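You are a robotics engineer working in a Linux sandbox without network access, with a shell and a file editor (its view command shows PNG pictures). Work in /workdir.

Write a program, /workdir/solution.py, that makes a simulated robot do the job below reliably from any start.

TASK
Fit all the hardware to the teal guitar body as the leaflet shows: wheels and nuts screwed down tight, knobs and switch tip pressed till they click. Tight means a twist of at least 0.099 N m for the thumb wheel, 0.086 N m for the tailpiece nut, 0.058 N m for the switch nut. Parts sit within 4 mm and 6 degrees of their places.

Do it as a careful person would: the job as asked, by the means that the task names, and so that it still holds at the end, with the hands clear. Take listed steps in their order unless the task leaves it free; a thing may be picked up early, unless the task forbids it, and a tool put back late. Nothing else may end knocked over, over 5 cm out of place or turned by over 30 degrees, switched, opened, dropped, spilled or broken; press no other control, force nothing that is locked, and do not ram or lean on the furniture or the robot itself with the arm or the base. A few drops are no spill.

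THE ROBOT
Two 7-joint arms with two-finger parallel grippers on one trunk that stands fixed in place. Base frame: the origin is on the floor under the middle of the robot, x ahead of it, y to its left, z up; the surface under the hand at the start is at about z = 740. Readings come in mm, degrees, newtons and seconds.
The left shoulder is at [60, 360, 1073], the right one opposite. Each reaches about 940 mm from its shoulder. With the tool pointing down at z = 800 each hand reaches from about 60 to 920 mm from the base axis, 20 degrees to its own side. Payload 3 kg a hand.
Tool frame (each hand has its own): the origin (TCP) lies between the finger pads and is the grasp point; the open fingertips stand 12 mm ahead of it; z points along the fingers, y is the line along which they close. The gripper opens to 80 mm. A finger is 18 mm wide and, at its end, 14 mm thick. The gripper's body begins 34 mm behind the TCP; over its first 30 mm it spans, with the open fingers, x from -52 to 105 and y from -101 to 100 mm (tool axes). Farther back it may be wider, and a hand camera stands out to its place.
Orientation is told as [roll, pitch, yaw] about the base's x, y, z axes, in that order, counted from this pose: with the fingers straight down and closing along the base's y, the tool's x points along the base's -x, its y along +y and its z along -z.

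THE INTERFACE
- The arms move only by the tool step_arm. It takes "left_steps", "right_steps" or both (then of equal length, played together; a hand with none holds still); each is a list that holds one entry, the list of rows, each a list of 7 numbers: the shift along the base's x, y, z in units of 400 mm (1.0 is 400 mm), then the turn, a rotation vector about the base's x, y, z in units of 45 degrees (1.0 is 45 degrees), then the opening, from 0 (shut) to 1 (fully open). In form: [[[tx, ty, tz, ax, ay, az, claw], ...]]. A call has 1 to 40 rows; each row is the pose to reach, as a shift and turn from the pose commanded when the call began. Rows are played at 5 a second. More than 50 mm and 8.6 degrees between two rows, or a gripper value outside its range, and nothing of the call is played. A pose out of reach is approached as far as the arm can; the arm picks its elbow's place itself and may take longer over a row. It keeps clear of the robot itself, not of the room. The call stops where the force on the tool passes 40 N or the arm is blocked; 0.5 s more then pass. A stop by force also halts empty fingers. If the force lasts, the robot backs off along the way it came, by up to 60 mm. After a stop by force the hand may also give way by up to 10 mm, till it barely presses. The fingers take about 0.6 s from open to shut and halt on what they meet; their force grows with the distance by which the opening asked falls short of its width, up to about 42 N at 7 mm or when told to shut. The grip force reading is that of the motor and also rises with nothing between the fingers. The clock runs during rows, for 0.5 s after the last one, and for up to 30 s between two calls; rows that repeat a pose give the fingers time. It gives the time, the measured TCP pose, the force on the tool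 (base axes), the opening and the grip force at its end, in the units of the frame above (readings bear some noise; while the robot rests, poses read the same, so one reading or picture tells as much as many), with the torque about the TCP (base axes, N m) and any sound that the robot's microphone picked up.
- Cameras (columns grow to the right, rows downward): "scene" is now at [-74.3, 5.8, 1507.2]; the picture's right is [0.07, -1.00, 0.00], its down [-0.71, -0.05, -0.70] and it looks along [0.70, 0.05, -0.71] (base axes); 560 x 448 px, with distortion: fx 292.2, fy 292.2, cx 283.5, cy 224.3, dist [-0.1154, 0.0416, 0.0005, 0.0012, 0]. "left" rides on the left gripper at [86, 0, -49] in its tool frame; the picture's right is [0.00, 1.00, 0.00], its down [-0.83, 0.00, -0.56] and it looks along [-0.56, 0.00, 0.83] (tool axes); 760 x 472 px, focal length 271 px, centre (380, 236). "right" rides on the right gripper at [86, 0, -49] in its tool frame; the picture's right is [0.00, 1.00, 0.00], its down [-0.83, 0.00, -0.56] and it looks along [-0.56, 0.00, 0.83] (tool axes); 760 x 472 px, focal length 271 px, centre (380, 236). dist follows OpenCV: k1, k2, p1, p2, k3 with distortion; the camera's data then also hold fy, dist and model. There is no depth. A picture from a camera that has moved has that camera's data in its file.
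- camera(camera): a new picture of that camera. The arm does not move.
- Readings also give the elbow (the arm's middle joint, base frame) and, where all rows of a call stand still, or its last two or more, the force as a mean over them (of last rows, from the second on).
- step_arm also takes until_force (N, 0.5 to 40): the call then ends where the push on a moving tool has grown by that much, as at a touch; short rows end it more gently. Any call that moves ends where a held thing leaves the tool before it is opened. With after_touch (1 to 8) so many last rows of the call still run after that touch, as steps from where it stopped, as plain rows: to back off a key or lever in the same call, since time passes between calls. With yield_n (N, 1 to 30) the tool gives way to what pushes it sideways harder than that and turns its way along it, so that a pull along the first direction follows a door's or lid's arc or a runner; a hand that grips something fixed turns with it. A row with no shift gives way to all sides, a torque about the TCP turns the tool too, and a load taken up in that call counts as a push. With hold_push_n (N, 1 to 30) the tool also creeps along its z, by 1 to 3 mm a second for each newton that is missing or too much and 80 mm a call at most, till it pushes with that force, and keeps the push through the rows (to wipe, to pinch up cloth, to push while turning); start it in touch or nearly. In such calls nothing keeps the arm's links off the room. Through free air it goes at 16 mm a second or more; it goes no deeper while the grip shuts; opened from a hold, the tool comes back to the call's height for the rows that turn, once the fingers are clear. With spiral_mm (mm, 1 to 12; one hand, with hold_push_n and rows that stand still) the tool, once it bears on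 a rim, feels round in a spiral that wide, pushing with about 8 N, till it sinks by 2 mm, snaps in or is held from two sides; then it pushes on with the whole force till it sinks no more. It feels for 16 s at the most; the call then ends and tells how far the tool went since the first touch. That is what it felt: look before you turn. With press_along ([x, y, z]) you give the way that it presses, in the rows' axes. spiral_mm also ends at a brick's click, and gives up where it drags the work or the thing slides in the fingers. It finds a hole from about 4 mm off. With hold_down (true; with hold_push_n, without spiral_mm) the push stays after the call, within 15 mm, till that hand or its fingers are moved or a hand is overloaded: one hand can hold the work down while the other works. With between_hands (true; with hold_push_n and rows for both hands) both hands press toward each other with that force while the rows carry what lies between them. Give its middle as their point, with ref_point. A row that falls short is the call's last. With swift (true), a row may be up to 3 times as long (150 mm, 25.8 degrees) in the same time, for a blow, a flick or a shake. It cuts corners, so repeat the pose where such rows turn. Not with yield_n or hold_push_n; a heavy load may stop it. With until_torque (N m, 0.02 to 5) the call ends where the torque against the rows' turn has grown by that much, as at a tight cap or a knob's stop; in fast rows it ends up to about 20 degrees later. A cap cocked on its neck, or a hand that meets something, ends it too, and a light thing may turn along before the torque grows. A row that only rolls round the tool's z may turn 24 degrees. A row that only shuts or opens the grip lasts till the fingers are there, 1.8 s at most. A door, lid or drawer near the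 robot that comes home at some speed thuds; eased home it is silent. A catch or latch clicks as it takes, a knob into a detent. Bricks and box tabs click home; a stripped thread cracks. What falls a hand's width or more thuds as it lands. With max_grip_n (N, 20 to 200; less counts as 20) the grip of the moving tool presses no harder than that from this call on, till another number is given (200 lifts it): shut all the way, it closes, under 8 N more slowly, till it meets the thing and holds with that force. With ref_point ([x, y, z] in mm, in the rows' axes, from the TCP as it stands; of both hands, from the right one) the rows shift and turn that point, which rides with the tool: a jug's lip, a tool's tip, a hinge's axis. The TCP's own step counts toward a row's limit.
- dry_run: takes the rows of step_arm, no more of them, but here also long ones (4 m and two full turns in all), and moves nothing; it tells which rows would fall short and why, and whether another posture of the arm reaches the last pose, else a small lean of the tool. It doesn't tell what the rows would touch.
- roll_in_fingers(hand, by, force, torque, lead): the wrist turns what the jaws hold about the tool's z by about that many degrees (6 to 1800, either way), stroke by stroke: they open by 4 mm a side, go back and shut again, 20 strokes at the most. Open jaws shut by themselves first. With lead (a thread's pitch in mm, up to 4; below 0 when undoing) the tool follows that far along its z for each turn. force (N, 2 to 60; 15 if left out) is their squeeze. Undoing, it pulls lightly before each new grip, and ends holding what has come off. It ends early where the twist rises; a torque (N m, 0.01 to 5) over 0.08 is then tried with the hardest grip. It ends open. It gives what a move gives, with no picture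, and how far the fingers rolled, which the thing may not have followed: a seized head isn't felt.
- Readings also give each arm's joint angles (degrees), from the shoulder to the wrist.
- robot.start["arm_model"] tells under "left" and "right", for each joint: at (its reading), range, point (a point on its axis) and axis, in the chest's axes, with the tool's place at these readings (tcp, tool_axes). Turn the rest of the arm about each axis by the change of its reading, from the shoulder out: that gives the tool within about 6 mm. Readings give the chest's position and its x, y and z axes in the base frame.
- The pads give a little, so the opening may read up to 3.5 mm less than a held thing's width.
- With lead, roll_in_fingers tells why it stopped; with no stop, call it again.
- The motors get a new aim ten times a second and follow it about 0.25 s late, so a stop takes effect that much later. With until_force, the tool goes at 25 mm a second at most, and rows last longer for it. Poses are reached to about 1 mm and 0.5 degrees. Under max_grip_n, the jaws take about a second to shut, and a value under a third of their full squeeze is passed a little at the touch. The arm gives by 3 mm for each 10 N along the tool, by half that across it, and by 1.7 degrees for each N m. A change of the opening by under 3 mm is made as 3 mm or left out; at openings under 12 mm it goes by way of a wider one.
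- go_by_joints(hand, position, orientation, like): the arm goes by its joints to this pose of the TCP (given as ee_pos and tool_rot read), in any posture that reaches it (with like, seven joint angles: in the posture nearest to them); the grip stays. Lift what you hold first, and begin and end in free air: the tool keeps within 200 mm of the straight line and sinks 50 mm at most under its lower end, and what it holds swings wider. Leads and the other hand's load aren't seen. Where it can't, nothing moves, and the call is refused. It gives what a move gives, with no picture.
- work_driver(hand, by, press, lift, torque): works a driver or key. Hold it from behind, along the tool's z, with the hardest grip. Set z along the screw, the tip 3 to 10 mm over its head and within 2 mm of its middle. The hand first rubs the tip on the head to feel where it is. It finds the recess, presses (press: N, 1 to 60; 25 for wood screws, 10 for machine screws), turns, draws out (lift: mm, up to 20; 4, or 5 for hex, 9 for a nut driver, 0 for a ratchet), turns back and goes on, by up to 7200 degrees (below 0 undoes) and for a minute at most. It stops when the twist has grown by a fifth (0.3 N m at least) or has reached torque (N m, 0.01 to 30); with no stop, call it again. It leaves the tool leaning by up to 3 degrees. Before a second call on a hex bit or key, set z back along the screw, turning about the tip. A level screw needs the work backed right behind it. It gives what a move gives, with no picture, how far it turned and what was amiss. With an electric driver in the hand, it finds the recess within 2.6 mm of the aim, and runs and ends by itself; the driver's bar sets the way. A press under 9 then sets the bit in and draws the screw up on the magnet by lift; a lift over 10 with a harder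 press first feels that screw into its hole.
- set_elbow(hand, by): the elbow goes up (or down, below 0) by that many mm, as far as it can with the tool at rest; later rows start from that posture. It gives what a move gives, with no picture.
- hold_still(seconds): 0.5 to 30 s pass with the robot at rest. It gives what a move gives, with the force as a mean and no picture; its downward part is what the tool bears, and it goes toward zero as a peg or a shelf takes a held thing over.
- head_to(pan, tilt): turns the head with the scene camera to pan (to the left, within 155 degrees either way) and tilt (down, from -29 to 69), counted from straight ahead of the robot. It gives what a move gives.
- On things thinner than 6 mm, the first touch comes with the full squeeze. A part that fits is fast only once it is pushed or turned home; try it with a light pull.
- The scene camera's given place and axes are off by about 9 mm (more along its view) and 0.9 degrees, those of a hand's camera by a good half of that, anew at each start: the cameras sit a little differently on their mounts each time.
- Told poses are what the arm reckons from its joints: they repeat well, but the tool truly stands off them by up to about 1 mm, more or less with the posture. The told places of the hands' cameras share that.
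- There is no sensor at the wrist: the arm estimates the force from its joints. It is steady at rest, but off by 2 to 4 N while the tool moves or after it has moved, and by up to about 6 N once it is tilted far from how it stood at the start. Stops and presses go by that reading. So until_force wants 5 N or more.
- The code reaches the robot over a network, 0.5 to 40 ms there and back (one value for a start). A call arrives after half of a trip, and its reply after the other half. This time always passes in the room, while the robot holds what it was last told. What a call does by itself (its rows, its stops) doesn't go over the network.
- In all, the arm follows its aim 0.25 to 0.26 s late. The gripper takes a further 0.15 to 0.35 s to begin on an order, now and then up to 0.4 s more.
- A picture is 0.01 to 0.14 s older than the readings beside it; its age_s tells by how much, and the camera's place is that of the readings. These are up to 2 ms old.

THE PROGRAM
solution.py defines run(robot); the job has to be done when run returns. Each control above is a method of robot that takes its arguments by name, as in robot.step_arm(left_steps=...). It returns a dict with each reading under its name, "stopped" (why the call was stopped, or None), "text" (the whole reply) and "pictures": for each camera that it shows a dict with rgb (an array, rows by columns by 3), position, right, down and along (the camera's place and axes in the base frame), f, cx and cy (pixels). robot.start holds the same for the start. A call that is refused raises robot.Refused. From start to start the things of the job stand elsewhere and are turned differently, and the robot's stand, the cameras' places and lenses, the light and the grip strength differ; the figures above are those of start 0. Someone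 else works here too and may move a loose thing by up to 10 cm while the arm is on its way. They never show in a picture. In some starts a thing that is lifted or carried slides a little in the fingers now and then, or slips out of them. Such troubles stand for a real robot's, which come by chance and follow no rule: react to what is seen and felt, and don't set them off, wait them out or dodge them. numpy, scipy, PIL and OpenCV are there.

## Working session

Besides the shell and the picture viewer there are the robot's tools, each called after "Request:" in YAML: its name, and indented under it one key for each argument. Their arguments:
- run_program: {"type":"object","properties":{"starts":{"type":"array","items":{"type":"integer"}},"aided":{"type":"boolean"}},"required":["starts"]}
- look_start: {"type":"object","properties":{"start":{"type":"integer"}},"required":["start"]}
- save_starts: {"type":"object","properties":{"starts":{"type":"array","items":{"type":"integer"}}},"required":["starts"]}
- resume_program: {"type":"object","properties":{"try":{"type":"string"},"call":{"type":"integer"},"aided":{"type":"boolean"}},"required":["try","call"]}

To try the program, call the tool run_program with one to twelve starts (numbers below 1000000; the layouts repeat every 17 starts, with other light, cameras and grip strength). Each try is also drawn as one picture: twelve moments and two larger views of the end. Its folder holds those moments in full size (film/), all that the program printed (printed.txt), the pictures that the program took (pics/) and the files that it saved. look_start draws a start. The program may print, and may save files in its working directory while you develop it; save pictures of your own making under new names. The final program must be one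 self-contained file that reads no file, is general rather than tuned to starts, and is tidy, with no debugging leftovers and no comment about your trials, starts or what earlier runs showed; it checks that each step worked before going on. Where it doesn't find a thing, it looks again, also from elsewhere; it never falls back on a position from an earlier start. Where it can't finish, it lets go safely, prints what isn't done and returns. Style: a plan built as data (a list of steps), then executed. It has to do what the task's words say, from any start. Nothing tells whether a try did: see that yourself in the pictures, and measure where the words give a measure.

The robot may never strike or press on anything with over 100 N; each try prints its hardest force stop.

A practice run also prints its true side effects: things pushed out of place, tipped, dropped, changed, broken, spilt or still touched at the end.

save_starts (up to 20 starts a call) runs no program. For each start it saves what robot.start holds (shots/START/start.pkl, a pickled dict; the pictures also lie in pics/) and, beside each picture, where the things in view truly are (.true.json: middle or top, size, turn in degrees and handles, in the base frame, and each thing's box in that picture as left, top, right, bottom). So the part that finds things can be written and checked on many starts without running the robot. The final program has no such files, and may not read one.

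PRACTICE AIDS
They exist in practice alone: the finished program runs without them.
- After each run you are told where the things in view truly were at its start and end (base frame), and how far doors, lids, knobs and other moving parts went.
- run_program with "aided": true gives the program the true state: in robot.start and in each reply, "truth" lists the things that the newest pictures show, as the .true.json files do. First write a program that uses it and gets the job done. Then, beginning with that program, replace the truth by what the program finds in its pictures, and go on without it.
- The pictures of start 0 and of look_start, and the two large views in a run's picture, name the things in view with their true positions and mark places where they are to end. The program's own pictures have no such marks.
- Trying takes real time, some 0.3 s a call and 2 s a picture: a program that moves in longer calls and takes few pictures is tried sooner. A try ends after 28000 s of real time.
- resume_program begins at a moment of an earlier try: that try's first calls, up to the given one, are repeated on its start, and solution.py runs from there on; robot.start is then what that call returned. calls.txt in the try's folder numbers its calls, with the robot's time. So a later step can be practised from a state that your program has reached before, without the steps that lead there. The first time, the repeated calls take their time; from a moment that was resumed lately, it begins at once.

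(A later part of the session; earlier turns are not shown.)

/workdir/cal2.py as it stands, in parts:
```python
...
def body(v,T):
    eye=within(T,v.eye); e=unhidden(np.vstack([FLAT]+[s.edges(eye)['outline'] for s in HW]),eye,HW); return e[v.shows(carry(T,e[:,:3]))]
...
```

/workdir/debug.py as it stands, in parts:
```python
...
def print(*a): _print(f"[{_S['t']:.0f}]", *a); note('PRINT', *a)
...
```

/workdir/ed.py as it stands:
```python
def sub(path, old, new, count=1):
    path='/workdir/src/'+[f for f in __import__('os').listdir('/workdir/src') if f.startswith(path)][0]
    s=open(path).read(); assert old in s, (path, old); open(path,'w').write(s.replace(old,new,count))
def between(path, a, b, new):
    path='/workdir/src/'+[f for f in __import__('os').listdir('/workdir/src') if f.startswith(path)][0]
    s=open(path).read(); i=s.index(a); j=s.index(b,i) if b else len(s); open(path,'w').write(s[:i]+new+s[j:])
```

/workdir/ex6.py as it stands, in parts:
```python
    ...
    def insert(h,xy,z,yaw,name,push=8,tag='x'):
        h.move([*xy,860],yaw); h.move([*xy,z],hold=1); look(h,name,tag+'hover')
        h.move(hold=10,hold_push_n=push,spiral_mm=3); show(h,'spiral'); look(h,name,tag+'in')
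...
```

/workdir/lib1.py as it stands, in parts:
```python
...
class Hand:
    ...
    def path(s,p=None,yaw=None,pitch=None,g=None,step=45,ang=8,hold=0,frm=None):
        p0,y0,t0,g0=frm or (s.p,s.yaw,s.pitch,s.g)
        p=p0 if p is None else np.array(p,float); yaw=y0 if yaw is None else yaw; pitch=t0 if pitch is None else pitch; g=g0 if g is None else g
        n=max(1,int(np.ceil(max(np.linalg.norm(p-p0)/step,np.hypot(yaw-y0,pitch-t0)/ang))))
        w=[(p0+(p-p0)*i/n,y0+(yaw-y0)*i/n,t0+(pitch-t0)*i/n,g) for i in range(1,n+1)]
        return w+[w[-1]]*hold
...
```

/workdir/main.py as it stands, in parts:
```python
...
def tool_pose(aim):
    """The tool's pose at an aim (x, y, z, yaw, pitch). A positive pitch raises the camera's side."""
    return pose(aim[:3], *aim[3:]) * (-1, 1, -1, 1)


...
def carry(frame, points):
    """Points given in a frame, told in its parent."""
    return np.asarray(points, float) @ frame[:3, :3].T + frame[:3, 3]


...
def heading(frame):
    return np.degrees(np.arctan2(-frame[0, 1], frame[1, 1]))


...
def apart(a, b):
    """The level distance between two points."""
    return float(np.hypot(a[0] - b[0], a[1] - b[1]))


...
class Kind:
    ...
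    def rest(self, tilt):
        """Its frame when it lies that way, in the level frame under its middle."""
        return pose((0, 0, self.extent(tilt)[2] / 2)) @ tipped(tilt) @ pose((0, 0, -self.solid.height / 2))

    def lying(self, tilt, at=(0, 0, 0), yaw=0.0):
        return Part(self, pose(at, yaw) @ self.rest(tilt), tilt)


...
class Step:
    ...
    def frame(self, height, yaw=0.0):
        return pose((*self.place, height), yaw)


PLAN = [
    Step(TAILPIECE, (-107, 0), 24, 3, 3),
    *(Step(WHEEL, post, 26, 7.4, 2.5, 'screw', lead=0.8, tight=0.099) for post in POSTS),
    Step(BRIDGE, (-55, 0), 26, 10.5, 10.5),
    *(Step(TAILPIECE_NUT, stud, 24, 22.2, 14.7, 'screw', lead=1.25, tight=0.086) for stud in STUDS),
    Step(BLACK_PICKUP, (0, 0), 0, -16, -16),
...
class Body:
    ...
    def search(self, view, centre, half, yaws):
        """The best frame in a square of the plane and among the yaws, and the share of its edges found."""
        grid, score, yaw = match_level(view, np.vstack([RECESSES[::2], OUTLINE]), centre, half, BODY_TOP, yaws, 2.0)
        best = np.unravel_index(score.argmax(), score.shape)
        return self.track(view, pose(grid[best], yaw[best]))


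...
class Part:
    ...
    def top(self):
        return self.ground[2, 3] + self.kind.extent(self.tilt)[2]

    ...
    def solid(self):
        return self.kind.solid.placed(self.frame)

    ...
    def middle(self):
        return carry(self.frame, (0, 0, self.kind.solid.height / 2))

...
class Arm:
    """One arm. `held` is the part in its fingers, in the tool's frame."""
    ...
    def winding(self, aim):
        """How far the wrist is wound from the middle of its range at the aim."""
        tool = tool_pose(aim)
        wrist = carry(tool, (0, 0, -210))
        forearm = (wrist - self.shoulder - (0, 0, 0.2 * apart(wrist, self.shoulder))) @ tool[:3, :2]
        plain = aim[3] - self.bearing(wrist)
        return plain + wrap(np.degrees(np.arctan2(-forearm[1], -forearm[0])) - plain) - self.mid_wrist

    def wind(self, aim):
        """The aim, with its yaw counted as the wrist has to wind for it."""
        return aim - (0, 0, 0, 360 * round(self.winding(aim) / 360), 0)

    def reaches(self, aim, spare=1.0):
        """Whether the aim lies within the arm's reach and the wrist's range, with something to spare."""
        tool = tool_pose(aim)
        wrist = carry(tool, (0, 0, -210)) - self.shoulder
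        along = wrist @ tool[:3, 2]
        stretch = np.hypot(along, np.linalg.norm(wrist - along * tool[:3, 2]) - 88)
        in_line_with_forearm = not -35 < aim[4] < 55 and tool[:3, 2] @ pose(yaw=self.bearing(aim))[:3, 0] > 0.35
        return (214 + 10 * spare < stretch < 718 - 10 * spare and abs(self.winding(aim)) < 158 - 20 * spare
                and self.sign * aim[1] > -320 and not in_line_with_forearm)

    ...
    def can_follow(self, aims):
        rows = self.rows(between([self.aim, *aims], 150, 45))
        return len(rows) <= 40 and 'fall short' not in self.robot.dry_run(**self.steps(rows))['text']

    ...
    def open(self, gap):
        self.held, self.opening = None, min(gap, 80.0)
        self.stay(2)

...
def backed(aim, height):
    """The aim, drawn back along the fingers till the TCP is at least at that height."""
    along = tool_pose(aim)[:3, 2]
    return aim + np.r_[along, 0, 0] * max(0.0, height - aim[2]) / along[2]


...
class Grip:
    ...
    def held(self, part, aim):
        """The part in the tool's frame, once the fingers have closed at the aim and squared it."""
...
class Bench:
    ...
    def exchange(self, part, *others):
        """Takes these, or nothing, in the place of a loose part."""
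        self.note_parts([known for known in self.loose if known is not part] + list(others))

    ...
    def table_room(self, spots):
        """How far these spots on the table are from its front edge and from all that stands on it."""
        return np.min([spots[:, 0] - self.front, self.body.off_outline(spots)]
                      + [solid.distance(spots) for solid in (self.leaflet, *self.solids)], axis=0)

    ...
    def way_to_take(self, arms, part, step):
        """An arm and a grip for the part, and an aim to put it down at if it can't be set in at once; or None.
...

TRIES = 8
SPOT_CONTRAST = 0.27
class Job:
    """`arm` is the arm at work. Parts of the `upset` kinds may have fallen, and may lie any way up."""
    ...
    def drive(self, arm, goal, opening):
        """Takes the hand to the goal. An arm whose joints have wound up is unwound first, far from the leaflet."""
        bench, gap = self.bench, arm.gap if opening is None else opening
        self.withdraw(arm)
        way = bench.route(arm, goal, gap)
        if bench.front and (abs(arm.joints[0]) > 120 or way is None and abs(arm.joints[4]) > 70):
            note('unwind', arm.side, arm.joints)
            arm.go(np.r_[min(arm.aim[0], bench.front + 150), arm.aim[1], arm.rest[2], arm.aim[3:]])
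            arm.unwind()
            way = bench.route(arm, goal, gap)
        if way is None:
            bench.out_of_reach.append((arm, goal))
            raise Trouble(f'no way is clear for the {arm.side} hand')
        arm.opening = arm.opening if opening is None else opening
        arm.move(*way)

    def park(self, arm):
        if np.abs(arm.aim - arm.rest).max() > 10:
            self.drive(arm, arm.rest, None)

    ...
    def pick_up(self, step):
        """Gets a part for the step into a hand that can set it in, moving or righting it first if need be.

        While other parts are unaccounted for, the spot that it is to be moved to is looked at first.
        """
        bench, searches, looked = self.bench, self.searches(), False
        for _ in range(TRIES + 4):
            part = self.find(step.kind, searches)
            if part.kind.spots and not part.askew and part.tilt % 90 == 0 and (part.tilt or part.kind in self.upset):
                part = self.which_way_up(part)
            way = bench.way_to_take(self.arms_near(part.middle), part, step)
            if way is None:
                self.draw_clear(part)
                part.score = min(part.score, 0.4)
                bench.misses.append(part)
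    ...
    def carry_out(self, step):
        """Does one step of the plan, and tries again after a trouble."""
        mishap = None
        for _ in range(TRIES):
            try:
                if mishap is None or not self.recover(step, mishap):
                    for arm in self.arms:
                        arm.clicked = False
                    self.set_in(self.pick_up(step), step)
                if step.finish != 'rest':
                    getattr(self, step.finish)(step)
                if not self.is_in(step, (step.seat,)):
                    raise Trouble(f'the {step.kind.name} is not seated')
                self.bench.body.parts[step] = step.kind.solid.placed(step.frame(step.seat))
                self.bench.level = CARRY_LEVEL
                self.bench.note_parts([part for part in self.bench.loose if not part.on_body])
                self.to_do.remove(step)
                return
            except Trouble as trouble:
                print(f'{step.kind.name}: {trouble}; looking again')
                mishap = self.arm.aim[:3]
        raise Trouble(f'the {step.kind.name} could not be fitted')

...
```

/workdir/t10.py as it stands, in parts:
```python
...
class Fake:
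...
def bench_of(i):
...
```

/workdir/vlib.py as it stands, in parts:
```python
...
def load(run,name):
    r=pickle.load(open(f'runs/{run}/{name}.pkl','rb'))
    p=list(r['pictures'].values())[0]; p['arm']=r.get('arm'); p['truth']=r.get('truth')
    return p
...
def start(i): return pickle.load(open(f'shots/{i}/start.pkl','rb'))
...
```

```bash
cd /workdir && cmp solution.py solution_032.py && echo "solution.py unchanged"; diff -rq src src_032; cat t10.py | head -50; cat par.sh; cat t43.py | head -40
```

```text
solution.py unchanged
Files src/45_parts.py and src_032/45_parts.py differ
# offline planning test on the 16 layouts
from off import *
import main,sys
main.note=lambda *a:None
class Fake:
    Refused=ValueError
    def __init__(s,i): s.start=vlib.start(i)
    def dry_run(s,**k): return {'text':''}
ROOM=pickle.load(open('room.pkl','rb')) if os.path.exists('room.pkl') else {}
def bench_of(i):
    B=Bench(); B.body=Body(M[i,'R'][1]); Vs=survey(i)
    f=f'v/room{i}.pkl'
    if not os.path.exists(f):
        fr=find_table_front(Vs[:2],B.body); L,sh=find_leaflet(Vs[:2]+survey(i,('C0R','C0L')),fr+600,B.body); print('leaf',sh)
        B.furnish(fr,L,420)
        P=likeliest(list(find_parts(survey(i,('AR','BR')),[SWITCH_NUT,SWITCH_TIP],(fr+295,B.body.frame[1,3]-290),(295,290),TABLE,B.may_lie,B.body.bulk)))
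        pickle.dump((fr,L,[(p.kind.name,p.frame,p.score) for p in P]),open(f,'wb'))
    fr,L,P=pickle.load(open(f,'rb')); y=B.body.frame[1,3]; B.furnish(fr,[find_table_side(survey(i,n),fr,y,s) for s,n in ((-1,('AR','BR')),(1,('AL','BL')))],L,420)
    T=[p for p in true_parts(i) if p.kind not in (SWITCH_NUT,SWITCH_TIP)]
    for p in T:
        if p.kind is SWITCH_RING: p.frame[2,3]+=18
    for k in (SWITCH_NUT,SWITCH_TIP):
        c=[Part(k,f,k.tilt) for n,f,s in P if n==k.name and not any(overlap(Part(k,f,k.tilt),t) for t in T)]
        T+=c[:1]
    B.note_parts(T); return B
if __name__=='__main__':
  for i in map(int,sys.argv[1:]):
    t0=time.time(); B=bench_of(i); R=Fake(i); arms=[Arm(R,'left'),Arm(R,'right')]; out=[]
    for st in PLAN:
        c=[p for p in B.loose if p.kind is st.kind]
        if not c: out.append('none:'+st.kind.name); continue
        p=c[0]; A=sorted(arms,key=lambda a:apart(a.shoulder,p.middle)); t1=time.time()
        w=B.way_to_take(A,p,st)
        if w is None: out.append(f'FAIL {st.kind.name} {p.middle[:2]}')
        else:
            a,g,pd=w
            if pd is not None or (g.pitch and not st.kind.tilt) or a is not A[0] or g.room<7: out.append(f'{st.kind.name}{p.middle[:2].round()} {a.side[0]} t{g.turn} p{g.pitch} s{g.skew} a{g.along} r{g.room} {None if pd is None else pd.round()} {time.time()-t1:.0f}s')
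            a.aim=a.rest.copy(); a.held=None
            try:
                top=B.above(a.wind(g.aim(p))); B.route(a,top,g.opening(p)); a.held=g.held(p,g.aim(p)); a.aim=B.above(lifted(a.wind(g.aim(p)),12),a.held)
                if pd is None: y=B.seat_yaw(a,st,a.held,0); B.route(a,B.seat_aim(a,st,a.held,y,42),20)
                else: B.route(a,B.above(lifted(pd,12),a.held),20)
            except Trouble as e: out.append(f'ROUTE {st.kind.name}')
        if st.finish=='screw':
            n=[len(B.upright_aims(a,st,st.seat+14.6,st.kind.solid.size[0]+8)) for a in arms]
            if max(n)<25: out.append(f'turn {st.kind.name} {n}')
        B.loose.remove(p); B.body.parts[st]=st.kind.solid.placed(st.frame(st.seat))
    print(i,round(time.time()-t0),' | '.join(out),flush=True)
export OMP_NUM_THREADS=1 OPENBLAS_NUM_THREADS=1; (python $1 0 1 2 3 4 5 6 7 > /tmp/a.txt 2>&1 & python $1 8 9 10 11 12 13 15 16 > /tmp/b.txt 2>&1; wait); cat /tmp/a.txt /tmp/b.txt
from off import *
import t10,main,sys
for i in map(int,sys.argv[1:]):
    B=t10.bench_of(i); R=t10.Fake(i); arms=[Arm(R,'left'),Arm(R,'right')]; B.level+=32
    for st in (PLAN[0],PLAN[3]):
        k=st.kind; p=next((p for p in B.loose if p.kind is k),None)
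        if p is None: continue
        tilt=(90,180,141)[(i+(k is BRIDGE))%(2+(k is BRIDGE))]
        q=k.lying(tilt,p.ground[:3,3],heading(p.ground)); B.exchange(p,q); out=[]; t=time.time()
        for n in range(5):
            w=B.way_to_take(sorted(arms,key=lambda a:apart(a.shoulder,q.middle)),q,st)
            if w is None: out.append('NONE'); break
            a,g,put=w; out.append(f'{a.side[0]} t{q.tilt} p{g.pitch}'+('' if put is None else f'->{put.round().astype(int).tolist()}'))
            if put is None: break
            h=g.held(q,a.wind(g.aim(q))); T=tool_pose(put); real=T@h.frame
            n=k.lying(h.tilt,(*carry(T,h.middle)[:2],740),heading(T@h.ground))
            err=np.degrees(np.arccos(min(1,n.frame[:3,2]@real[:3,2])))
            if err>1 or abs(n.middle[2]-carry(T,h.middle)[2])>2: out.append(f'ERR {err:.0f} {n.middle[2]-carry(T,h.middle)[2]:.1f}')
            B.exchange(q,n); q=n
        B.exchange(q,p)
        print(i,k.name,f'{time.time()-t:.0f}s',' | '.join(out)); sys.stdout.flush()
```

```bash
cd /workdir && cat main.py > solution.py && cat >> solution.py <<'E'


def note(*a): pass
def run(robot):
    import os, re, pickle
    k = int(re.search(r'start(\d+)', os.getcwd())[1])
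    job = Job(robot)
    for arm in job.arms: job.park(arm)
    arm = job.arms[k % 2]; out = []
    pitch = (50, -30, 25)[k // 2]
    for x, y, yaw in itertools.product((260, 320, 380, 450), (300, 150, 0, -100, -200, -300), range(0, 360, 30)):
        aim = arm.wind(np.array([x, y * arm.sign, 760, yaw, pitch], float)); top = backed(aim, 840)
        if not (arm.reaches(aim) and arm.reaches(top, 0.5)): continue
        res = 0
        for n, d in enumerate(([], [np.r_[530, arm.rest[1], 1000, 0, 0], np.r_[530, top[1], 1000, top[3:]]])):
            if arm.can_follow([*d, top, aim]):
                res = 1 + arm.can_follow([*d, top, aim, top, *d[::-1], arm.rest]); 
                if res == 2: break
        out.append((arm.sign, aim, res))
    pickle.dump(out, open('map.pkl', 'wb')); print(len(out), np.bincount([r[2] for r in out]))
E
```

```text
(no output)
```

Request:
run_program:
  starts: [0,1,2,3]

```text
start 0: the program ran to its end; ended at 9 s after 382 calls; force stops 0; side effects: none; picture: runs/033_start0/film.png
truly, at the start (base frame, mm): guitar body middle [620.0, 81.0, 775.0], turned 90.0 degrees; gold pickup middle [765.0, 524.0, 755.0], turned -18.0 degrees; pickup ring middle [745.0, 356.0, 744.0], turned 104.0 degrees; black pickup middle [929.0, 378.0, 755.0], turned 4.0 degrees; pickup ring middle [559.0, 343.0, 744.0], turned 142.0 degrees; guitar bridge middle [845.0, 345.0, 747.0], turned -7.0 degrees; tailpiece middle [636.0, 486.0, 746.0], turned 162.0 degrees; switch ring middle [638.0, -309.0, 759.0], turned -78.0 degrees; thumb wheel middle [545.0, -201.0, 744.0], turned 77.0 degrees; tailpiece nut middle [688.0, -189.0, 745.0], turned -15.0 degrees; thumb wheel middle [819.0, -275.0, 744.0], turned 132.0 degrees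; tailpiece nut middle [704.0, -250.0, 745.0], turned 51.0 degrees; cream knob middle [615.0, -177.0, 748.0], turned 106.0 degrees; cream knob middle [490.0, -150.0, 748.0], turned -121.0 degrees; black knob middle [491.0, -362.0, 748.0], turned 21.0 degrees; black knob middle [781.0, -217.0, 748.0], turned 64.0 degrees
truly, at the end (base frame, mm): guitar body middle [620.0, 81.0, 775.0], turned 90.0 degrees; gold pickup middle [765.0, 524.0, 755.0], turned -18.0 degrees; pickup ring middle [745.0, 356.0, 744.0], turned 104.0 degrees; black pickup middle [929.0, 378.0, 755.0], turned 4.0 degrees; pickup ring middle [559.0, 343.0, 744.0], turned 142.0 degrees; guitar bridge middle [845.0, 345.0, 747.0], turned -7.0 degrees; tailpiece middle [636.0, 486.0, 746.0], turned 162.0 degrees; switch ring middle [638.0, -309.0, 759.0], turned -78.0 degrees; thumb wheel middle [545.0, -201.0, 744.0], turned 77.0 degrees; tailpiece nut middle [688.0, -189.0, 745.0], turned -15.0 degrees; thumb wheel middle [819.0, -275.0, 744.0], turned 132.0 degrees; tailpiece nut middle [704.0, -250.0, 745.0], turned 51.0 degrees; cream knob middle [615.0, -177.0, 748.0], turned 106.0 degrees; cream knob middle [490.0, -150.0, 748.0], turned -121.0 degrees; black knob middle [491.0, -362.0, 748.0], turned 21.0 degrees; black knob middle [781.0, -217.0, 748.0], turned 64.0 degrees
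186 [ 15   0 171]

start 1: the program ran to its end; ended at 20 s after 382 calls; force stops 0; side effects: none; picture: runs/033_start1/film.png
truly, at the start (base frame, mm): guitar body middle [653.0, 75.0, 775.0], turned -87.0 degrees; gold pickup middle [535.0, 333.0, 755.0], turned -172.0 degrees; pickup ring middle [634.0, 384.0, 744.0], turned 140.0 degrees; black pickup middle [684.0, 542.0, 755.0], turned -55.0 degrees; pickup ring middle [727.0, 438.0, 744.0], turned -4.0 degrees; guitar bridge middle [834.0, 491.0, 747.0], turned -142.0 degrees; tailpiece middle [926.0, 437.0, 746.0], turned -7.0 degrees; switch ring middle [595.0, -329.0, 759.0], turned -119.0 degrees; thumb wheel middle [655.0, -215.0, 744.0], turned -124.0 degrees; tailpiece nut middle [694.0, -296.0, 745.0], turned 150.0 degrees; thumb wheel middle [685.0, -168.0, 744.0], turned -98.0 degrees; tailpiece nut middle [508.0, -284.0, 745.0], turned 171.0 degrees; cream knob middle [751.0, -278.0, 748.0], turned -29.0 degrees; cream knob middle [901.0, -244.0, 748.0], turned -82.0 degrees; black knob middle [799.0, -271.0, 748.0], turned 4.0 degrees; black knob middle [567.0, -192.0, 748.0], turned 171.0 degrees
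truly, at the end (base frame, mm): guitar body middle [653.0, 75.0, 775.0], turned -87.0 degrees; gold pickup middle [535.0, 333.0, 755.0], turned -172.0 degrees; pickup ring middle [634.0, 384.0, 744.0], turned 140.0 degrees; black pickup middle [684.0, 542.0, 755.0], turned -55.0 degrees; pickup ring middle [727.0, 438.0, 744.0], turned -4.0 degrees; guitar bridge middle [834.0, 491.0, 747.0], turned -142.0 degrees; tailpiece middle [926.0, 437.0, 746.0], turned -7.0 degrees; switch ring middle [595.0, -329.0, 759.0], turned -119.0 degrees; thumb wheel middle [655.0, -215.0, 744.0], turned -124.0 degrees; tailpiece nut middle [694.0, -296.0, 745.0], turned 150.0 degrees; thumb wheel middle [685.0, -168.0, 744.0], turned -98.0 degrees; tailpiece nut middle [508.0, -284.0, 745.0], turned 171.0 degrees; cream knob middle [751.0, -278.0, 748.0], turned -29.0 degrees; cream knob middle [901.0, -244.0, 748.0], turned -82.0 degrees; black knob middle [799.0, -271.0, 748.0], turned 4.0 degrees; black knob middle [567.0, -192.0, 748.0], turned 171.0 degrees
186 [ 15   0 171]

start 2: the program ran to its end; ended at 15 s after 362 calls; force stops 0; side effects: none; picture: runs/033_start2/film.png
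truly, at the start (base frame, mm): guitar body middle [459.0, -15.0, 775.0], turned -90.0 degrees; gold pickup middle [410.0, 268.0, 755.0], turned 178.0 degrees; pickup ring middle [497.0, 422.0, 744.0], turned -26.0 degrees; black pickup middle [352.0, 410.0, 755.0], turned 42.0 degrees; pickup ring middle [635.0, 397.0, 744.0], turned -161.0 degrees; guitar bridge middle [739.0, 208.0, 747.0], turned -18.0 degrees; tailpiece middle [589.0, 280.0, 746.0], turned 129.0 degrees; switch ring middle [383.0, -282.0, 759.0], turned -66.0 degrees; thumb wheel middle [279.0, -95.0, 744.0], turned -26.0 degrees; tailpiece nut middle [519.0, -340.0, 745.0], turned -180.0 degrees; thumb wheel middle [577.0, -327.0, 744.0], turned 6.0 degrees; tailpiece nut middle [389.0, -339.0, 745.0], turned -11.0 degrees; cream knob middle [447.0, -462.0, 748.0], turned 131.0 degrees; cream knob middle [450.0, -273.0, 748.0], turned -87.0 degrees; black knob middle [470.0, -337.0, 748.0], turned 56.0 degrees; black knob middle [456.0, -391.0, 748.0], turned -22.0 degrees
truly, at the end (base frame, mm): guitar body middle [459.0, -15.0, 775.0], turned -90.0 degrees; gold pickup middle [410.0, 268.0, 755.0], turned 178.0 degrees; pickup ring middle [497.0, 422.0, 744.0], turned -26.0 degrees; black pickup middle [352.0, 410.0, 755.0], turned 42.0 degrees; pickup ring middle [635.0, 397.0, 744.0], turned -161.0 degrees; guitar bridge middle [739.0, 208.0, 747.0], turned -18.0 degrees; tailpiece middle [589.0, 280.0, 746.0], turned 129.0 degrees; switch ring middle [383.0, -282.0, 759.0], turned -66.0 degrees; thumb wheel middle [279.0, -95.0, 744.0], turned -26.0 degrees; tailpiece nut middle [519.0, -340.0, 745.0], turned -180.0 degrees; thumb wheel middle [577.0, -327.0, 744.0], turned 6.0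 degrees; tailpiece nut middle [389.0, -339.0, 745.0], turned -11.0 degrees; cream knob middle [447.0, -462.0, 748.0], turned 131.0 degrees; cream knob middle [450.0, -273.0, 748.0], turned -87.0 degrees; black knob middle [470.0, -337.0, 748.0], turned 56.0 degrees; black knob middle [456.0, -391.0, 748.0], turned -22.0 degrees
157 [  6   0 151]

start 3: the program ran to its end; ended at 9 s after 361 calls; force stops 0; side effects: none; picture: runs/033_start3/film.png
truly, at the start (base frame, mm): guitar body middle [497.0, -20.0, 775.0], turned -91.0 degrees; gold pickup middle [421.0, 232.0, 755.0], turned -155.0 degrees; pickup ring middle [523.0, 453.0, 744.0], turned -2.0 degrees; black pickup middle [343.0, 373.0, 755.0], turned 61.0 degrees; pickup ring middle [470.0, 352.0, 744.0], turned -74.0 degrees; guitar bridge middle [687.0, 244.0, 747.0], turned -68.0 degrees; tailpiece middle [671.0, 340.0, 746.0], turned 52.0 degrees; switch ring middle [430.0, -417.0, 759.0], turned -81.0 degrees; thumb wheel middle [725.0, -464.0, 744.0], turned 95.0 degrees; tailpiece nut middle [559.0, -434.0, 745.0], turned -154.0 degrees; thumb wheel middle [352.0, -336.0, 744.0], turned -75.0 degrees; tailpiece nut middle [603.0, -379.0, 745.0], turned -18.0 degrees; cream knob middle [416.0, -268.0, 748.0], turned -99.0 degrees; cream knob middle [362.0, -401.0, 748.0], turned -24.0 degrees; black knob middle [525.0, -297.0, 748.0], turned 83.0 degrees; black knob middle [712.0, -347.0, 748.0], turned -19.0 degrees
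truly, at the end (base frame, mm): guitar body middle [497.0, -20.0, 775.0], turned -91.0 degrees; gold pickup middle [421.0, 232.0, 755.0], turned -155.0 degrees; pickup ring middle [523.0, 453.0, 744.0], turned -2.0 degrees; black pickup middle [343.0, 373.0, 755.0], turned 61.0 degrees; pickup ring middle [470.0, 352.0, 744.0], turned -74.0 degrees; guitar bridge middle [687.0, 244.0, 747.0], turned -68.0 degrees; tailpiece middle [671.0, 340.0, 746.0], turned 52.0 degrees; switch ring middle [430.0, -417.0, 759.0], turned -81.0 degrees; thumb wheel middle [725.0, -464.0, 744.0], turned 95.0 degrees; tailpiece nut middle [559.0, -434.0, 745.0], turned -154.0 degrees; thumb wheel middle [352.0, -336.0, 744.0], turned -75.0 degrees; tailpiece nut middle [603.0, -379.0, 745.0], turned -18.0 degrees; cream knob middle [416.0, -268.0, 748.0], turned -99.0 degrees; cream knob middle [362.0, -401.0, 748.0], turned -24.0 degrees; black knob middle [525.0, -297.0, 748.0], turned 83.0 degrees; black knob middle [712.0, -347.0, 748.0], turned -19.0 degrees
157 [  5   0 152]
```

```bash
cd /workdir && cp solution_032.py solution.py && cat > /tmp/t.py <<'E'
import sys; sys.path.insert(0,'/workdir')
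from main import *
import pickle
R=[]
for k in range(4):
    for s,aim,res in pickle.load(open(f'/workdir/runs/033_start{k}/map.pkl','rb')):
        w=carry(tool_pose(aim),(0,0,-210)); R.append((w[0],w[1]*s,aim[4],res,s,*aim[[0,1,3]]))
R=np.array(R)
np.set_printoptions(suppress=True,precision=0,linewidth=200)
print(R[R[:,3]<2])
for lim in (150,180,200,230):
  for yl in (100,0,-50):
    m=(R[:,0]<lim)&(R[:,1]<yl); print(lim,yl,'excluded',m.sum(),'bad among them',(R[m,3]<2).sum(),'bad left',(R[~m,3]<2).sum())
E
python3 /tmp/t.py
```

```text
[[ 180. -139.   50.    0.    1.  260.    0. -120.]
 [ 121. -180.   50.    0.    1.  260. -100. -150.]
 [ 180. -239.   50.    0.    1.  260. -100. -120.]
 [ 260. -261.   50.    0.    1.  260. -100.  -90.]
 [  99. -200.   50.    0.    1.  260. -200. -180.]
 [ 121. -280.   50.    0.    1.  260. -200. -150.]
 [ 180. -161.   50.    0.    1.  260. -300. -240.]
 [ 121. -220.   50.    0.    1.  260. -300. -210.]
 [  99. -300.   50.    0.    1.  260. -300. -180.]
 [ 181. -180.   50.    0.    1.  320. -100. -150.]
 [ 240. -239.   50.    0.    1.  320. -100. -120.]
 [ 181. -280.   50.    0.    1.  320. -200. -150.]
 [ 159. -300.   50.    0.    1.  320. -300. -180.]
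 [ 241. -280.   50.    0.    1.  380. -200. -150.]
 [ 219. -300.   50.    0.    1.  380. -300. -180.]
 [ 180. -139.   50.    0.   -1.  260.    0.  120.]
 [ 260. -261.   50.    0.   -1.  260.  100.   90.]
 [ 180. -239.   50.    0.   -1.  260.  100.  120.]
 [ 121. -180.   50.    0.   -1.  260.  100.  150.]
 [ 121. -280.   50.    0.   -1.  260.  200.  150.]
 [  99. -200.   50.    0.   -1.  260.  200.  180.]
 [  99. -300.   50.    0.   -1.  260.  300.  180.]
 [ 121. -220.   50.    0.   -1.  260.  300.  210.]
 [ 180. -161.   50.    0.   -1.  260.  300.  240.]
 [ 240. -239.   50.    0.   -1.  320.  100.  120.]
 [ 181. -180.   50.    0.   -1.  320.  100.  150.]
 [ 181. -280.   50.    0.   -1.  320.  200.  150.]
 [ 159. -300.   50.    0.   -1.  320.  300.  180.]
 [ 241. -280.   50.    0.   -1.  380.  200.  150.]
 [ 219. -300.   50.    0.   -1.  380.  300.  180.]
 [ 313. -191.  -30.    0.    1.  260. -100. -240.]
 [ 313. -291.  -30.    0.    1.  260. -200. -240.]
 [ 351. -248.  -30.    0.    1.  260. -300. -150.]
 [ 208. -209.  -30.    0.    1.  260. -300.  -60.]
 [ 169. -248.  -30.    0.    1.  260. -300.  -30.]
 [ 215. -300.  -30.    0.    1.  320. -300.    0.]
 [ 313. -291.  -30.    0.   -1.  260.  200.  240.]
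 [ 169. -248.  -30.    0.   -1.  260.  300.   30.]
 [ 208. -209.  -30.    0.   -1.  260.  300.   60.]
 [ 351. -248.  -30.    0.   -1.  260.  300.  150.]
 [ 215. -300.  -30.    0.   -1.  320.  300.    0.]]
150 100 excluded 22 bad among them 10 bad left 31
150 0 excluded 20 bad among them 10 bad left 31
150 -50 excluded 16 bad among them 10 bad left 31
180 100 excluded 50 bad among them 20 bad left 21
180 0 excluded 42 bad among them 20 bad left 21
180 -50 excluded 34 bad among them 20 bad left 21
200 100 excluded 64 bad among them 24 bad left 17
200 0 excluded 54 bad among them 24 bad left 17
200 -50 excluded 44 bad among them 24 bad left 17
230 100 excluded 94 bad among them 30 bad left 11
230 0 excluded 80 bad among them 30 bad left 11
230 -50 excluded 64 bad among them 30 bad left 11
```

```bash
cd /workdir && cat > /tmp/e.py <<'E'
import sys; sys.path.insert(0,'/workdir')
from ed import *
sub('50','''        return (214 + 10 * spare < stretch < 718 - 10 * spare and abs(self.winding(aim)) < 158 - 20 * spare
                and self.sign * aim[1] > -320 and not in_line_with_forearm)''','''        across_trunk = abs(aim[4]) > 25 and wrist[0] < 300 and self.sign * wrist[1] < -480
        return (214 + 10 * spare < stretch < 718 - 10 * spare and abs(self.winding(aim)) < 158 - 20 * spare
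                and self.sign * aim[1] > -320 and not in_line_with_forearm and not across_trunk)''')
sub('70','An arm whose joints have wound up is unwound first, far from the leaflet.','An arm that is wound up or finds no way is unwound first, far from the leaflet.')
sub('70','(abs(arm.joints[0]) > 120 or way is None and abs(arm.joints[4]) > 70)','(way is None or abs(arm.joints[0]) > 120)')
sub('70','TRIES = 8','TRIES = 12')
sub('70','range(TRIES + 4)','range(TRIES)')
E
python3 /tmp/e.py; cat src/*.py > main.py
python3 - <<'E'
import itertools,numpy as np
L=[l.split() for l in open('runs/032_start74/calls.txt')]
T=[0]+[float(l[1]) for l in L]; n=-1; out=[]
for l in L:
    i=int(l[0])
    if l[3]=='camera': n+=1
    if 440<i<800: out.append(f'|P{n-1}| ' if l[3]=='camera' else 'd' if l[3]=='dry_run' else f'{T[i]-T[i-1]:.1f} ')
print(''.join(out))
E
(time ./par.sh t10.py) 2>&1 | cut -c1-260
```

```text
|P35| d1.3 0.7 |P36| d2.7 3.1 0.7 |P37| 3.3 1.5 2.3 d5.5 3.3 4.5 1.3 1.6 d5.5 1.5 0.7 |P38| d1.4 0.7 |P39| d1.6 2.3 0.7 |P40| 2.8 1.5 1.7 d3.3 1.5 |P41| 0.8 1.1 1.1 3.9 1.3 0.9 d1.4 0.7 |P42| 5.8 2.7 1.6 1.5 2.3 0.7 d5.6 0.7 4.1 1.1 1.3 d5.0 d2.6 0.7 |P43| d1.4 0.7 |P44| d1.3 0.7 |P45| d4.0 d3.7 0.7 |P46| d1.3 0.7 |P47| d1.3 0.7 |P48| d2.2 0.8 |P49| d2.5 0.7 |P50| d4.3 d4.1 1.5 |P51| d1.3 0.7 |P52| d1.7 2.3 0.7 |P53| 2.7 1.5 1.7 d2.1 4.2 1.1 1.5 d1.3 0.7 |P54| d2.1 1.5 |P55| d2.0 3.1 0.8 |P56| 3.4 1.5 2.3 d2.9 2.4 1.0 dd6.1 4.3 1.3 1.6 d5.4 0.7 |P57| d1.4 0.7 |P58| d1.3 0.7 |P59| d3.9 d3.7 0.7 |P60| d1.3 0.8 |P61| d1.1 0.7 |P62| d2.0 0.7 |P63| d2.5 0.7 |P64| d4.3 d2.5 0.7 |P65| d1.5 0.7 |P66| d1.6 2.3 0.7 |P67| 2.7 1.5 1.7 d2.1 4.1 1.1 1.6 d2.9 0.7 |P68| d1.3 0.7 |P69| d3.1 d5.6 3.1 0.7 |P70| 3.5 1.5 2.3 dd1.3 d6.1 d3.9 0.7 |P71| d3.9 d3.7 1.5 |P72| d1.3 0.7 |P73| d1.9 1.5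 |P74| d1.9 0.7 |P75| d2.5 0.8 |P76| d4.3 d2.6 0.7 |P77| d1.3 0.7 |P78| d1.8 2.3 0.7 |P79| 2.7 1.5 1.7 d1.7 0.7 |P80| 0.8 1.3 0.9 6.2 1.3 0.9 d1.3 0.7 |P81| 3.6 1.5 1.5 2.4 0.7 d3.0 4.1 1.3 1.5 d1.5 0.7 |P82| d1.4 0.7 |P83| d1.4 0.7 |P84| d4.0 d3.8 0.7 |P85| d2.0 0.7 |P86| d1.2 1.4 |P87| d2.1 0.7 |P88| d2.3 0.8 |P89| d4.5 d3.3 0.7 |P90| d1.3 0.7 |P91| d1.7 2.3 0.7 |P92| 2.6 1.5 1.7 d1.3 4.5 1.3 1.6 d2.1 0.7 |P93| d1.3 0.7 
0 13 black pickup[929. 378.] l t0 p-28 s0 a-4 r7 [779. 272. 771.  -0. -28.] 1s | switch nut[ 934. -290.] r t225 p46 s0 a8 r7 [ 703. -182.  756.  -60.   46.] 3s | switch tip[ 594. -228.] r t0 p0 s0 a0 r7 [ 531. -204.  753.  -30.    0.] 4s
1 13 tailpiece[926. 437.] l t270 p50 s-50 a-30 r7 [784. 297. 756.  90.  50.] 1s | thumb wheel[ 655. -215.] r t135 p10 s0 a0 r7 None 1s | tailpiece nut[ 694. -296.] r t210 p20 s0 a0 r7 None 1s | switch tip[ 641. -169.] r t180 p0 s0 a0 r7 [ 700. -149.  753.  120
2 11 bridge[739. 208.] l t90 p-20 s-50 a30 r7 [610. 272. 756.  30. -20.] 3s | black pickup[352. 410.] l t270 p10 s0 a0 r7 None 0s | switch tip[ 299. -328.] r t270 p20 s0 a0 r7 [ 500. -247.  756.  180.   20.] 2s
3 10 thumb wheel[ 352. -336.] r t75 p10 s0 a0 r7 None 0s | bridge[687. 244.] l t90 p10 s20 a0 r7 [604. 255. 755.  60.  10.] 2s | black pickup[343. 373.] l t270 p10 s0 a0 r7 None 0s | switch tip[ 635. -250.] r t90 p0 s0 a0 r7 [ 604. -277.  753.    0.   -0.] 3s 
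4 8 tailpiece[782. 163.] l t270 p0 s0 a-15 r7 [627. 270. 753.  60.  -0.] 1s | bridge[773. 388.] l t270 p-28 s0 a0 r7 [634. 283. 756.  30. -28.] 1s
5 8 thumb wheel[ 279. -168.] r t225 p10 s0 a0 r7 None 0s | gold pickup[326. 305.] l t0 p10 s0 a0 r7 None 0s | switch ring[ 359. -366.] r t105 p10 s0 a0 r7 None 0s | switch tip[ 568. -302.] r t90 p0 s0 a0 r7 [ 528. -298.  753.   30.   -0.] 3s | cream knob[ 295.
6 8 tailpiece[753. 271.] l t90 p-20 s0 a0 r7 None 0s | tailpiece nut[ 338. -311.] r t255 p10 s0 a0 r7 None 0s | black pickup[322. 393.] l t90 p10 s0 a0 r7 None 0s | switch tip[ 575. -332.] r t90 p0 s0 a0 r7 [ 528. -299.  753.   30.   -0.] 3s | cream knob[ 286.
7 9 switch tip[ 635. -250.] r t180 p0 s0 a0 r7 [ 628. -249.  753.   90.    0.] 3s
8 6 thumb wheel[ 344. -278.] r t90 p10 s0 a0 r7 None 0s | black pickup[319. 340.] l t180 p20 s0 a0 r7 None 0s | gold pickup[748. 284.] l t270 p-20 s0 a0 r7 None 0s | pickup ring[710. 172.] l t90 p0 s0 a-15 r7 [572. 225. 755.  30.  -0.] 0s
9 6 
10 8 bridge[799. 171.] l t270 p10 s50 a-30 r7 [472. 397. 755.  60.  10.] 3s | tailpiece nut[ 814. -365.] r t90 p-10 s0 a0 r7 None 0s
11 7 thumb wheel[ 637. -364.] r t315 p10 s0 a0 r7 None 1s | tailpiece nut[ 594. -238.] r t165 p20 s0 a0 r7 None 1s
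12 10 tailpiece[841. 322.] l t270 p-10 s0 a0 r7 None 0s | bridge[828. 236.] l t90 p-20 s-20 a0 r7 [683. 256. 756.   0. -20.] 1s | switch tip[ 684. -413.] r t270 p0 s0 a0 r7 [ 627. -248.  753.  150.   -0.] 3s
13 9 tailpiece nut[ 332. -433.] r t90 p10 s0 a0 r7 None 0s | pickup ring[316. 197.] l t90 p10 s0 a0 r7 None 0s | switch ring[ 352. -345.] r t75 p10 s0 a0 r7 None 0s | switch tip[ 399. -436.] r t270 p0 s0 a0 r7 [ 528. -326.  753.  150.   -0.] 3s | cream knob[ 2
15 11 tailpiece[861. 315.] l t90 p20 s0 a0 r7 None 0s | bridge[821. 108.] l t90 p-10 s20 a0 r7 [595. 290. 755.  30. -10.] 1s | switch tip[ 501. -394.] r t0 p0 s0 a0 r7 [ 651. -354.  753.  -60.   -0.] 4s
16 9 thumb wheel[ 360. -373.] r t255 p10 s0 a0 r7 None 0s | bridge[770. 138.] l t270 p50 s50 a0 r7 [382. 234. 756.  90.  50.] 3s | tailpiece nut[ 308. -297.] r t135 p10 s0 a0 r7 None 0s | cream knob[ 317. -228.] r t225 p10 s0 a0 r7 None 0s | black knob[ 723. -

real	1m20.725s
user	2m25.341s
sys	0m0.552s
```

```bash
cd /workdir && grep -c "FAIL\|ROUTE" /tmp/a.txt /tmp/b.txt; cat > t71.py <<'E'
from off import *
import t10,main,sys
for i in map(int,sys.argv[1:]):
    B=t10.bench_of(i); R=t10.Fake(i); arms=[Arm(R,'left'),Arm(R,'right')]; rng=np.random.default_rng(i); res=[]; t=time.time()
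    for st in (PLAN[1],PLAN[4],PLAN[12],PLAN[13],PLAN[6]):
        k=st.kind; p=next((p for p in B.loose if p.kind is k),None)
        if p is None: continue
        while True:
            at=np.array([B.front+rng.uniform(60,330),B.body.frame[1,3]+rng.uniform(-400,400),740.])
            if B.table_room(at[None]+(0,0,4))[0]>max(k.solid.size)/2+15: break
        q=k.lying(rng.choice([90,180]),at,rng.uniform(0,360)); B.exchange(p,q); out=[]
        for n in range(7):
            w=B.way_to_take(sorted(arms,key=lambda a:apart(a.shoulder,q.middle)),q,st)
            if w is None: out.append(f'NONE{q.middle[:2].round()}'); break
            a,g,put=w; out.append(f'{a.side[0]}{q.tilt}')
            if put is None: break
            h=g.held(q,a.wind(g.aim(q))); T=tool_pose(put)
            n=k.lying(h.tilt,(*carry(T,h.middle)[:2],740),heading(T@h.ground)); B.exchange(q,n); q=n
        else: out.append('LOOP')
        B.exchange(q,p); res.append(k.name.split()[1]+':'+' '.join(out))
    print(i,f'{time.time()-t:.0f}s',' | '.join(res),flush=True)
E
time ./par.sh t71.py; ./par.sh t43.py | grep -c "NONE\|ERR"
```

```text
/tmp/a.txt:0
/tmp/b.txt:0
0 26s wheel:r90 r0 | nut:l180 l90 l0 | tip:l180 l90 | knob:l90 l90 l0 | pickup:l180 l180 l90 l0
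1 23s wheel:l90 l0 | nut:l90 l90 l0 | tip:r180 r90 | knob:r180 r180 r90 r0 | pickup:r90 r90 r0
2 26s wheel:r180 r90 r0 | nut:l90 l0 | tip:l90 r90 | knob:l90 l90 l0 | pickup:r180 r90 r0
3 39s wheel:r90 r90 r0 | nut:r180 r90 r0 | tip:r90 r90 | knob:l180 l90 l0 | pickup:l180 l180 l90 l0
4 57s wheel:l180 l90 l0 | nut:l180 l90 l0 | tip:r180 r90 | knob:r90 r90 r0 | pickup:r180 r180 r180 r180 r180 r180 r180 LOOP
5 41s wheel:l90 l90 l0 | nut:l180 l90 l0 | tip:r90 | knob:l180 l90 l0 | pickup:l180 l90 l0
6 35s wheel:r180 r90 r0 | nut:l90 l90 l0 | tip:r90 | knob:r90 r90 r0 | pickup:l180 l180 l90 l0
7 37s wheel:l180 l90 l0 | nut:l180 l90 l0 | tip:r180 r90 | knob:r90 r90 r0 | pickup:l180 l180 l90 l0
8 32s wheel:l90 l90 l0 | nut:r90 r90 r0 | tip:l180 l90 | knob:r90 r90 r0 | pickup:r90 r90 r0
9 35s wheel:l180 l90 l0 | nut:l180 l90 l0 | tip:l180 l90 | knob:l180 l90 l0 | pickup:r180 r180 r90 r0
10 30s wheel:r180 r90 r0 | nut:l180 l90 l0 | tip:r90 r90 | knob:r90 r90 r0 | pickup:r90 r90 r0
11 40s wheel:r90 l90 l0 | nut:r90 r90 r0 | tip:r90 r90 | knob:l180 l90 l0 | pickup:r180 r180 r90 r0
12 33s wheel:r180 r90 r0 | nut:l180 l90 l0 | tip:l180 l90 | knob:l180 l90 l0 | pickup:r180 l90 l0
13 38s wheel:l90 l90 l0 | nut:r180 r90 r0 | tip:r90 r90 | knob:l180 l90 l0 | pickup:r90 r90 r0
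15 39s wheel:r180 r90 r0 | nut:l180 l90 l0 | tip:r180 r90 | knob:l180 l180 l90 l0 | pickup:r180 r180 l90 l0
16 36s wheel:l90 l90 l0 | nut:l90 l90 l0 | tip:l180 l90 | knob:r90 r90 r0 | pickup:r90 r90 r0
32
real	4m46.428s
user	9m25.508s
sys	0m0.700s
```

```bash
cd /workdir && cat /tmp/a.txt /tmp/b.txt | sed 's/->\[[^]]*\]//g' | cut -c1-150; cp main.py /tmp/main_new.py; cat src_032/*.py > main.py; OMP_NUM_THREADS=1 python3 t71.py 4 & OMP_NUM_THREADS=1 python3 t43.py 2 3 4 | sed 's/->\[[^]]*\]//g'; wait; cat src/*.py > main.py
```

```text
0 tailpiece 6s l t90 p50 | l t-1 p-40 | ERR 0 -3.6 | l t0 p0
0 bridge 9s l t180 p0 | l t180 p50 | l t-1 p60 | ERR 0 -5.1 | l t0 p0
1 tailpiece 7s l t180 p50 | l t180 p50 | l t-1 p60 | ERR 0 -4.0 | l t0 p0
1 bridge 9s l t141 p0 | l t141 p50 | l t-1 p60 | ERR 0 -5.1 | l t0 p0
2 tailpiece 13s l t90 p0 | l t90 p50 | l t-1 p-40 | ERR 0 -3.6 | l t0 p0
2 bridge 11s l t90 p-20 | l t90 p50 | l t-1 p-40 | ERR 0 -4.8 | l t0 p20
3 tailpiece 7s l t180 p50 | l t-1 p60 | ERR 0 -4.0 | l t0 p0
3 bridge 12s l t180 p10 | l t180 p50 | l t-1 p60 | ERR 0 -5.1 | l t0 p0
4 tailpiece 8s l t90 p0 | l t90 p50 | l t-1 p-40 | ERR 0 -3.6 | l t0 p0
4 bridge 4s l t141 p50 | l t-1 p60 | ERR 0 -5.1 | l t0 p0
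5 tailpiece 8s l t180 p50 | l t-1 p60 | ERR 0 -4.0 | l t0 p0
5 bridge 12s l t90 p0 | l t90 p50 | l t-1 p-40 | ERR 0 -4.8 | l t0 p0
6 tailpiece 7s l t90 p-20 | l t90 p50 | l t-1 p-40 | ERR 0 -3.6 | l t0 p0
6 bridge 16s l t180 p0 | l t180 p50 | l t-1 p60 | ERR 0 -5.1 | l t0 p0
7 tailpiece 7s l t180 p0 | l t180 p50 | l t-1 p60 | ERR 0 -4.0 | l t0 p0
7 bridge 11s l t141 p0 | l t141 p50 | l t-1 p60 | ERR 0 -5.1 | l t0 p0
8 tailpiece 12s l t90 p0 | l t90 p50 | l t-1 p-40 | ERR 0 -3.6 | l t0 p0
8 bridge 12s l t90 p0 | l t90 p50 | l t-1 p-40 | ERR 0 -4.8 | l t0 p0
9 tailpiece 5s l t180 p50 | l t-1 p60 | ERR 0 -4.0 | l t0 p0
9 bridge 11s l t180 p0 | l t180 p50 | l t-1 p60 | ERR 0 -5.1 | l t0 p0
10 tailpiece 8s l t90 p0 | l t90 p50 | l t-1 p-40 | ERR 0 -3.6 | l t0 p0
10 bridge 10s l t141 p10 | l t141 p50 | l t-1 p60 | ERR 0 -5.1 | l t0 p0
11 tailpiece 8s l t180 p0 | l t180 p50 | l t-1 p60 | ERR 0 -4.0 | l t0 p0
11 bridge 10s l t90 p0 | l t90 p50 | l t-1 p-40 | ERR 0 -4.8 | l t0 p0
12 tailpiece 3s l t90 p50 | l t-1 p-40 | ERR 0 -3.6 | l t0 p0
12 bridge 9s l t180 p-20 | l t180 p50 | l t-1 p60 | ERR 0 -5.1 | l t0 p0
13 tailpiece 14s l t180 p0 | l t180 p50 | l t-1 p60 | ERR 0 -4.0 | l t0 p0
13 bridge 11s l t141 p0 | l t141 p50 | l t-1 p60 | ERR 0 -5.1 | l t0 p0
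15 tailpiece 3s l t180 p50 | l t-1 p60 | ERR 0 -4.0 | l t0 p0
15 bridge 8s l t180 p-10 | l t180 p50 | l t-1 p60 | ERR 0 -5.1 | l t0 p0
16 tailpiece 7s l t90 p50 | l t-1 p-40 | ERR 0 -3.6 | l t0 p0
16 bridge 11s l t141 p50 | l t141 p50 | l t-1 p60 | ERR 0 -5.1 | l t0 p0
4 35s wheel:l180 l90 l0 | nut:l180 l90 l0 | tip:r180 r90 | knob:r90 r90 r0 | pickup:r180 l180 l90 l0
2 tailpiece 13s l t90 p0 | l t90 p50 | l t-1 p-40 | ERR 0 -3.6 | l t0 p0
2 bridge 10s l t90 p-20 | l t90 p50 | l t-1 p-40 | ERR 0 -4.8 | l t0 p20
3 tailpiece 6s l t180 p50 | l t-1 p60 | ERR 0 -4.0 | l t0 p0
3 bridge 10s l t180 p10 | l t180 p50 | l t-1 p60 | ERR 0 -5.1 | l t0 p0
4 tailpiece 7s l t90 p0 | l t90 p50 | l t-1 p-40 | ERR 0 -3.6 | l t0 p0
4 bridge 3s l t141 p50 | l t-1 p60 | ERR 0 -5.1 | l t0 p0
```

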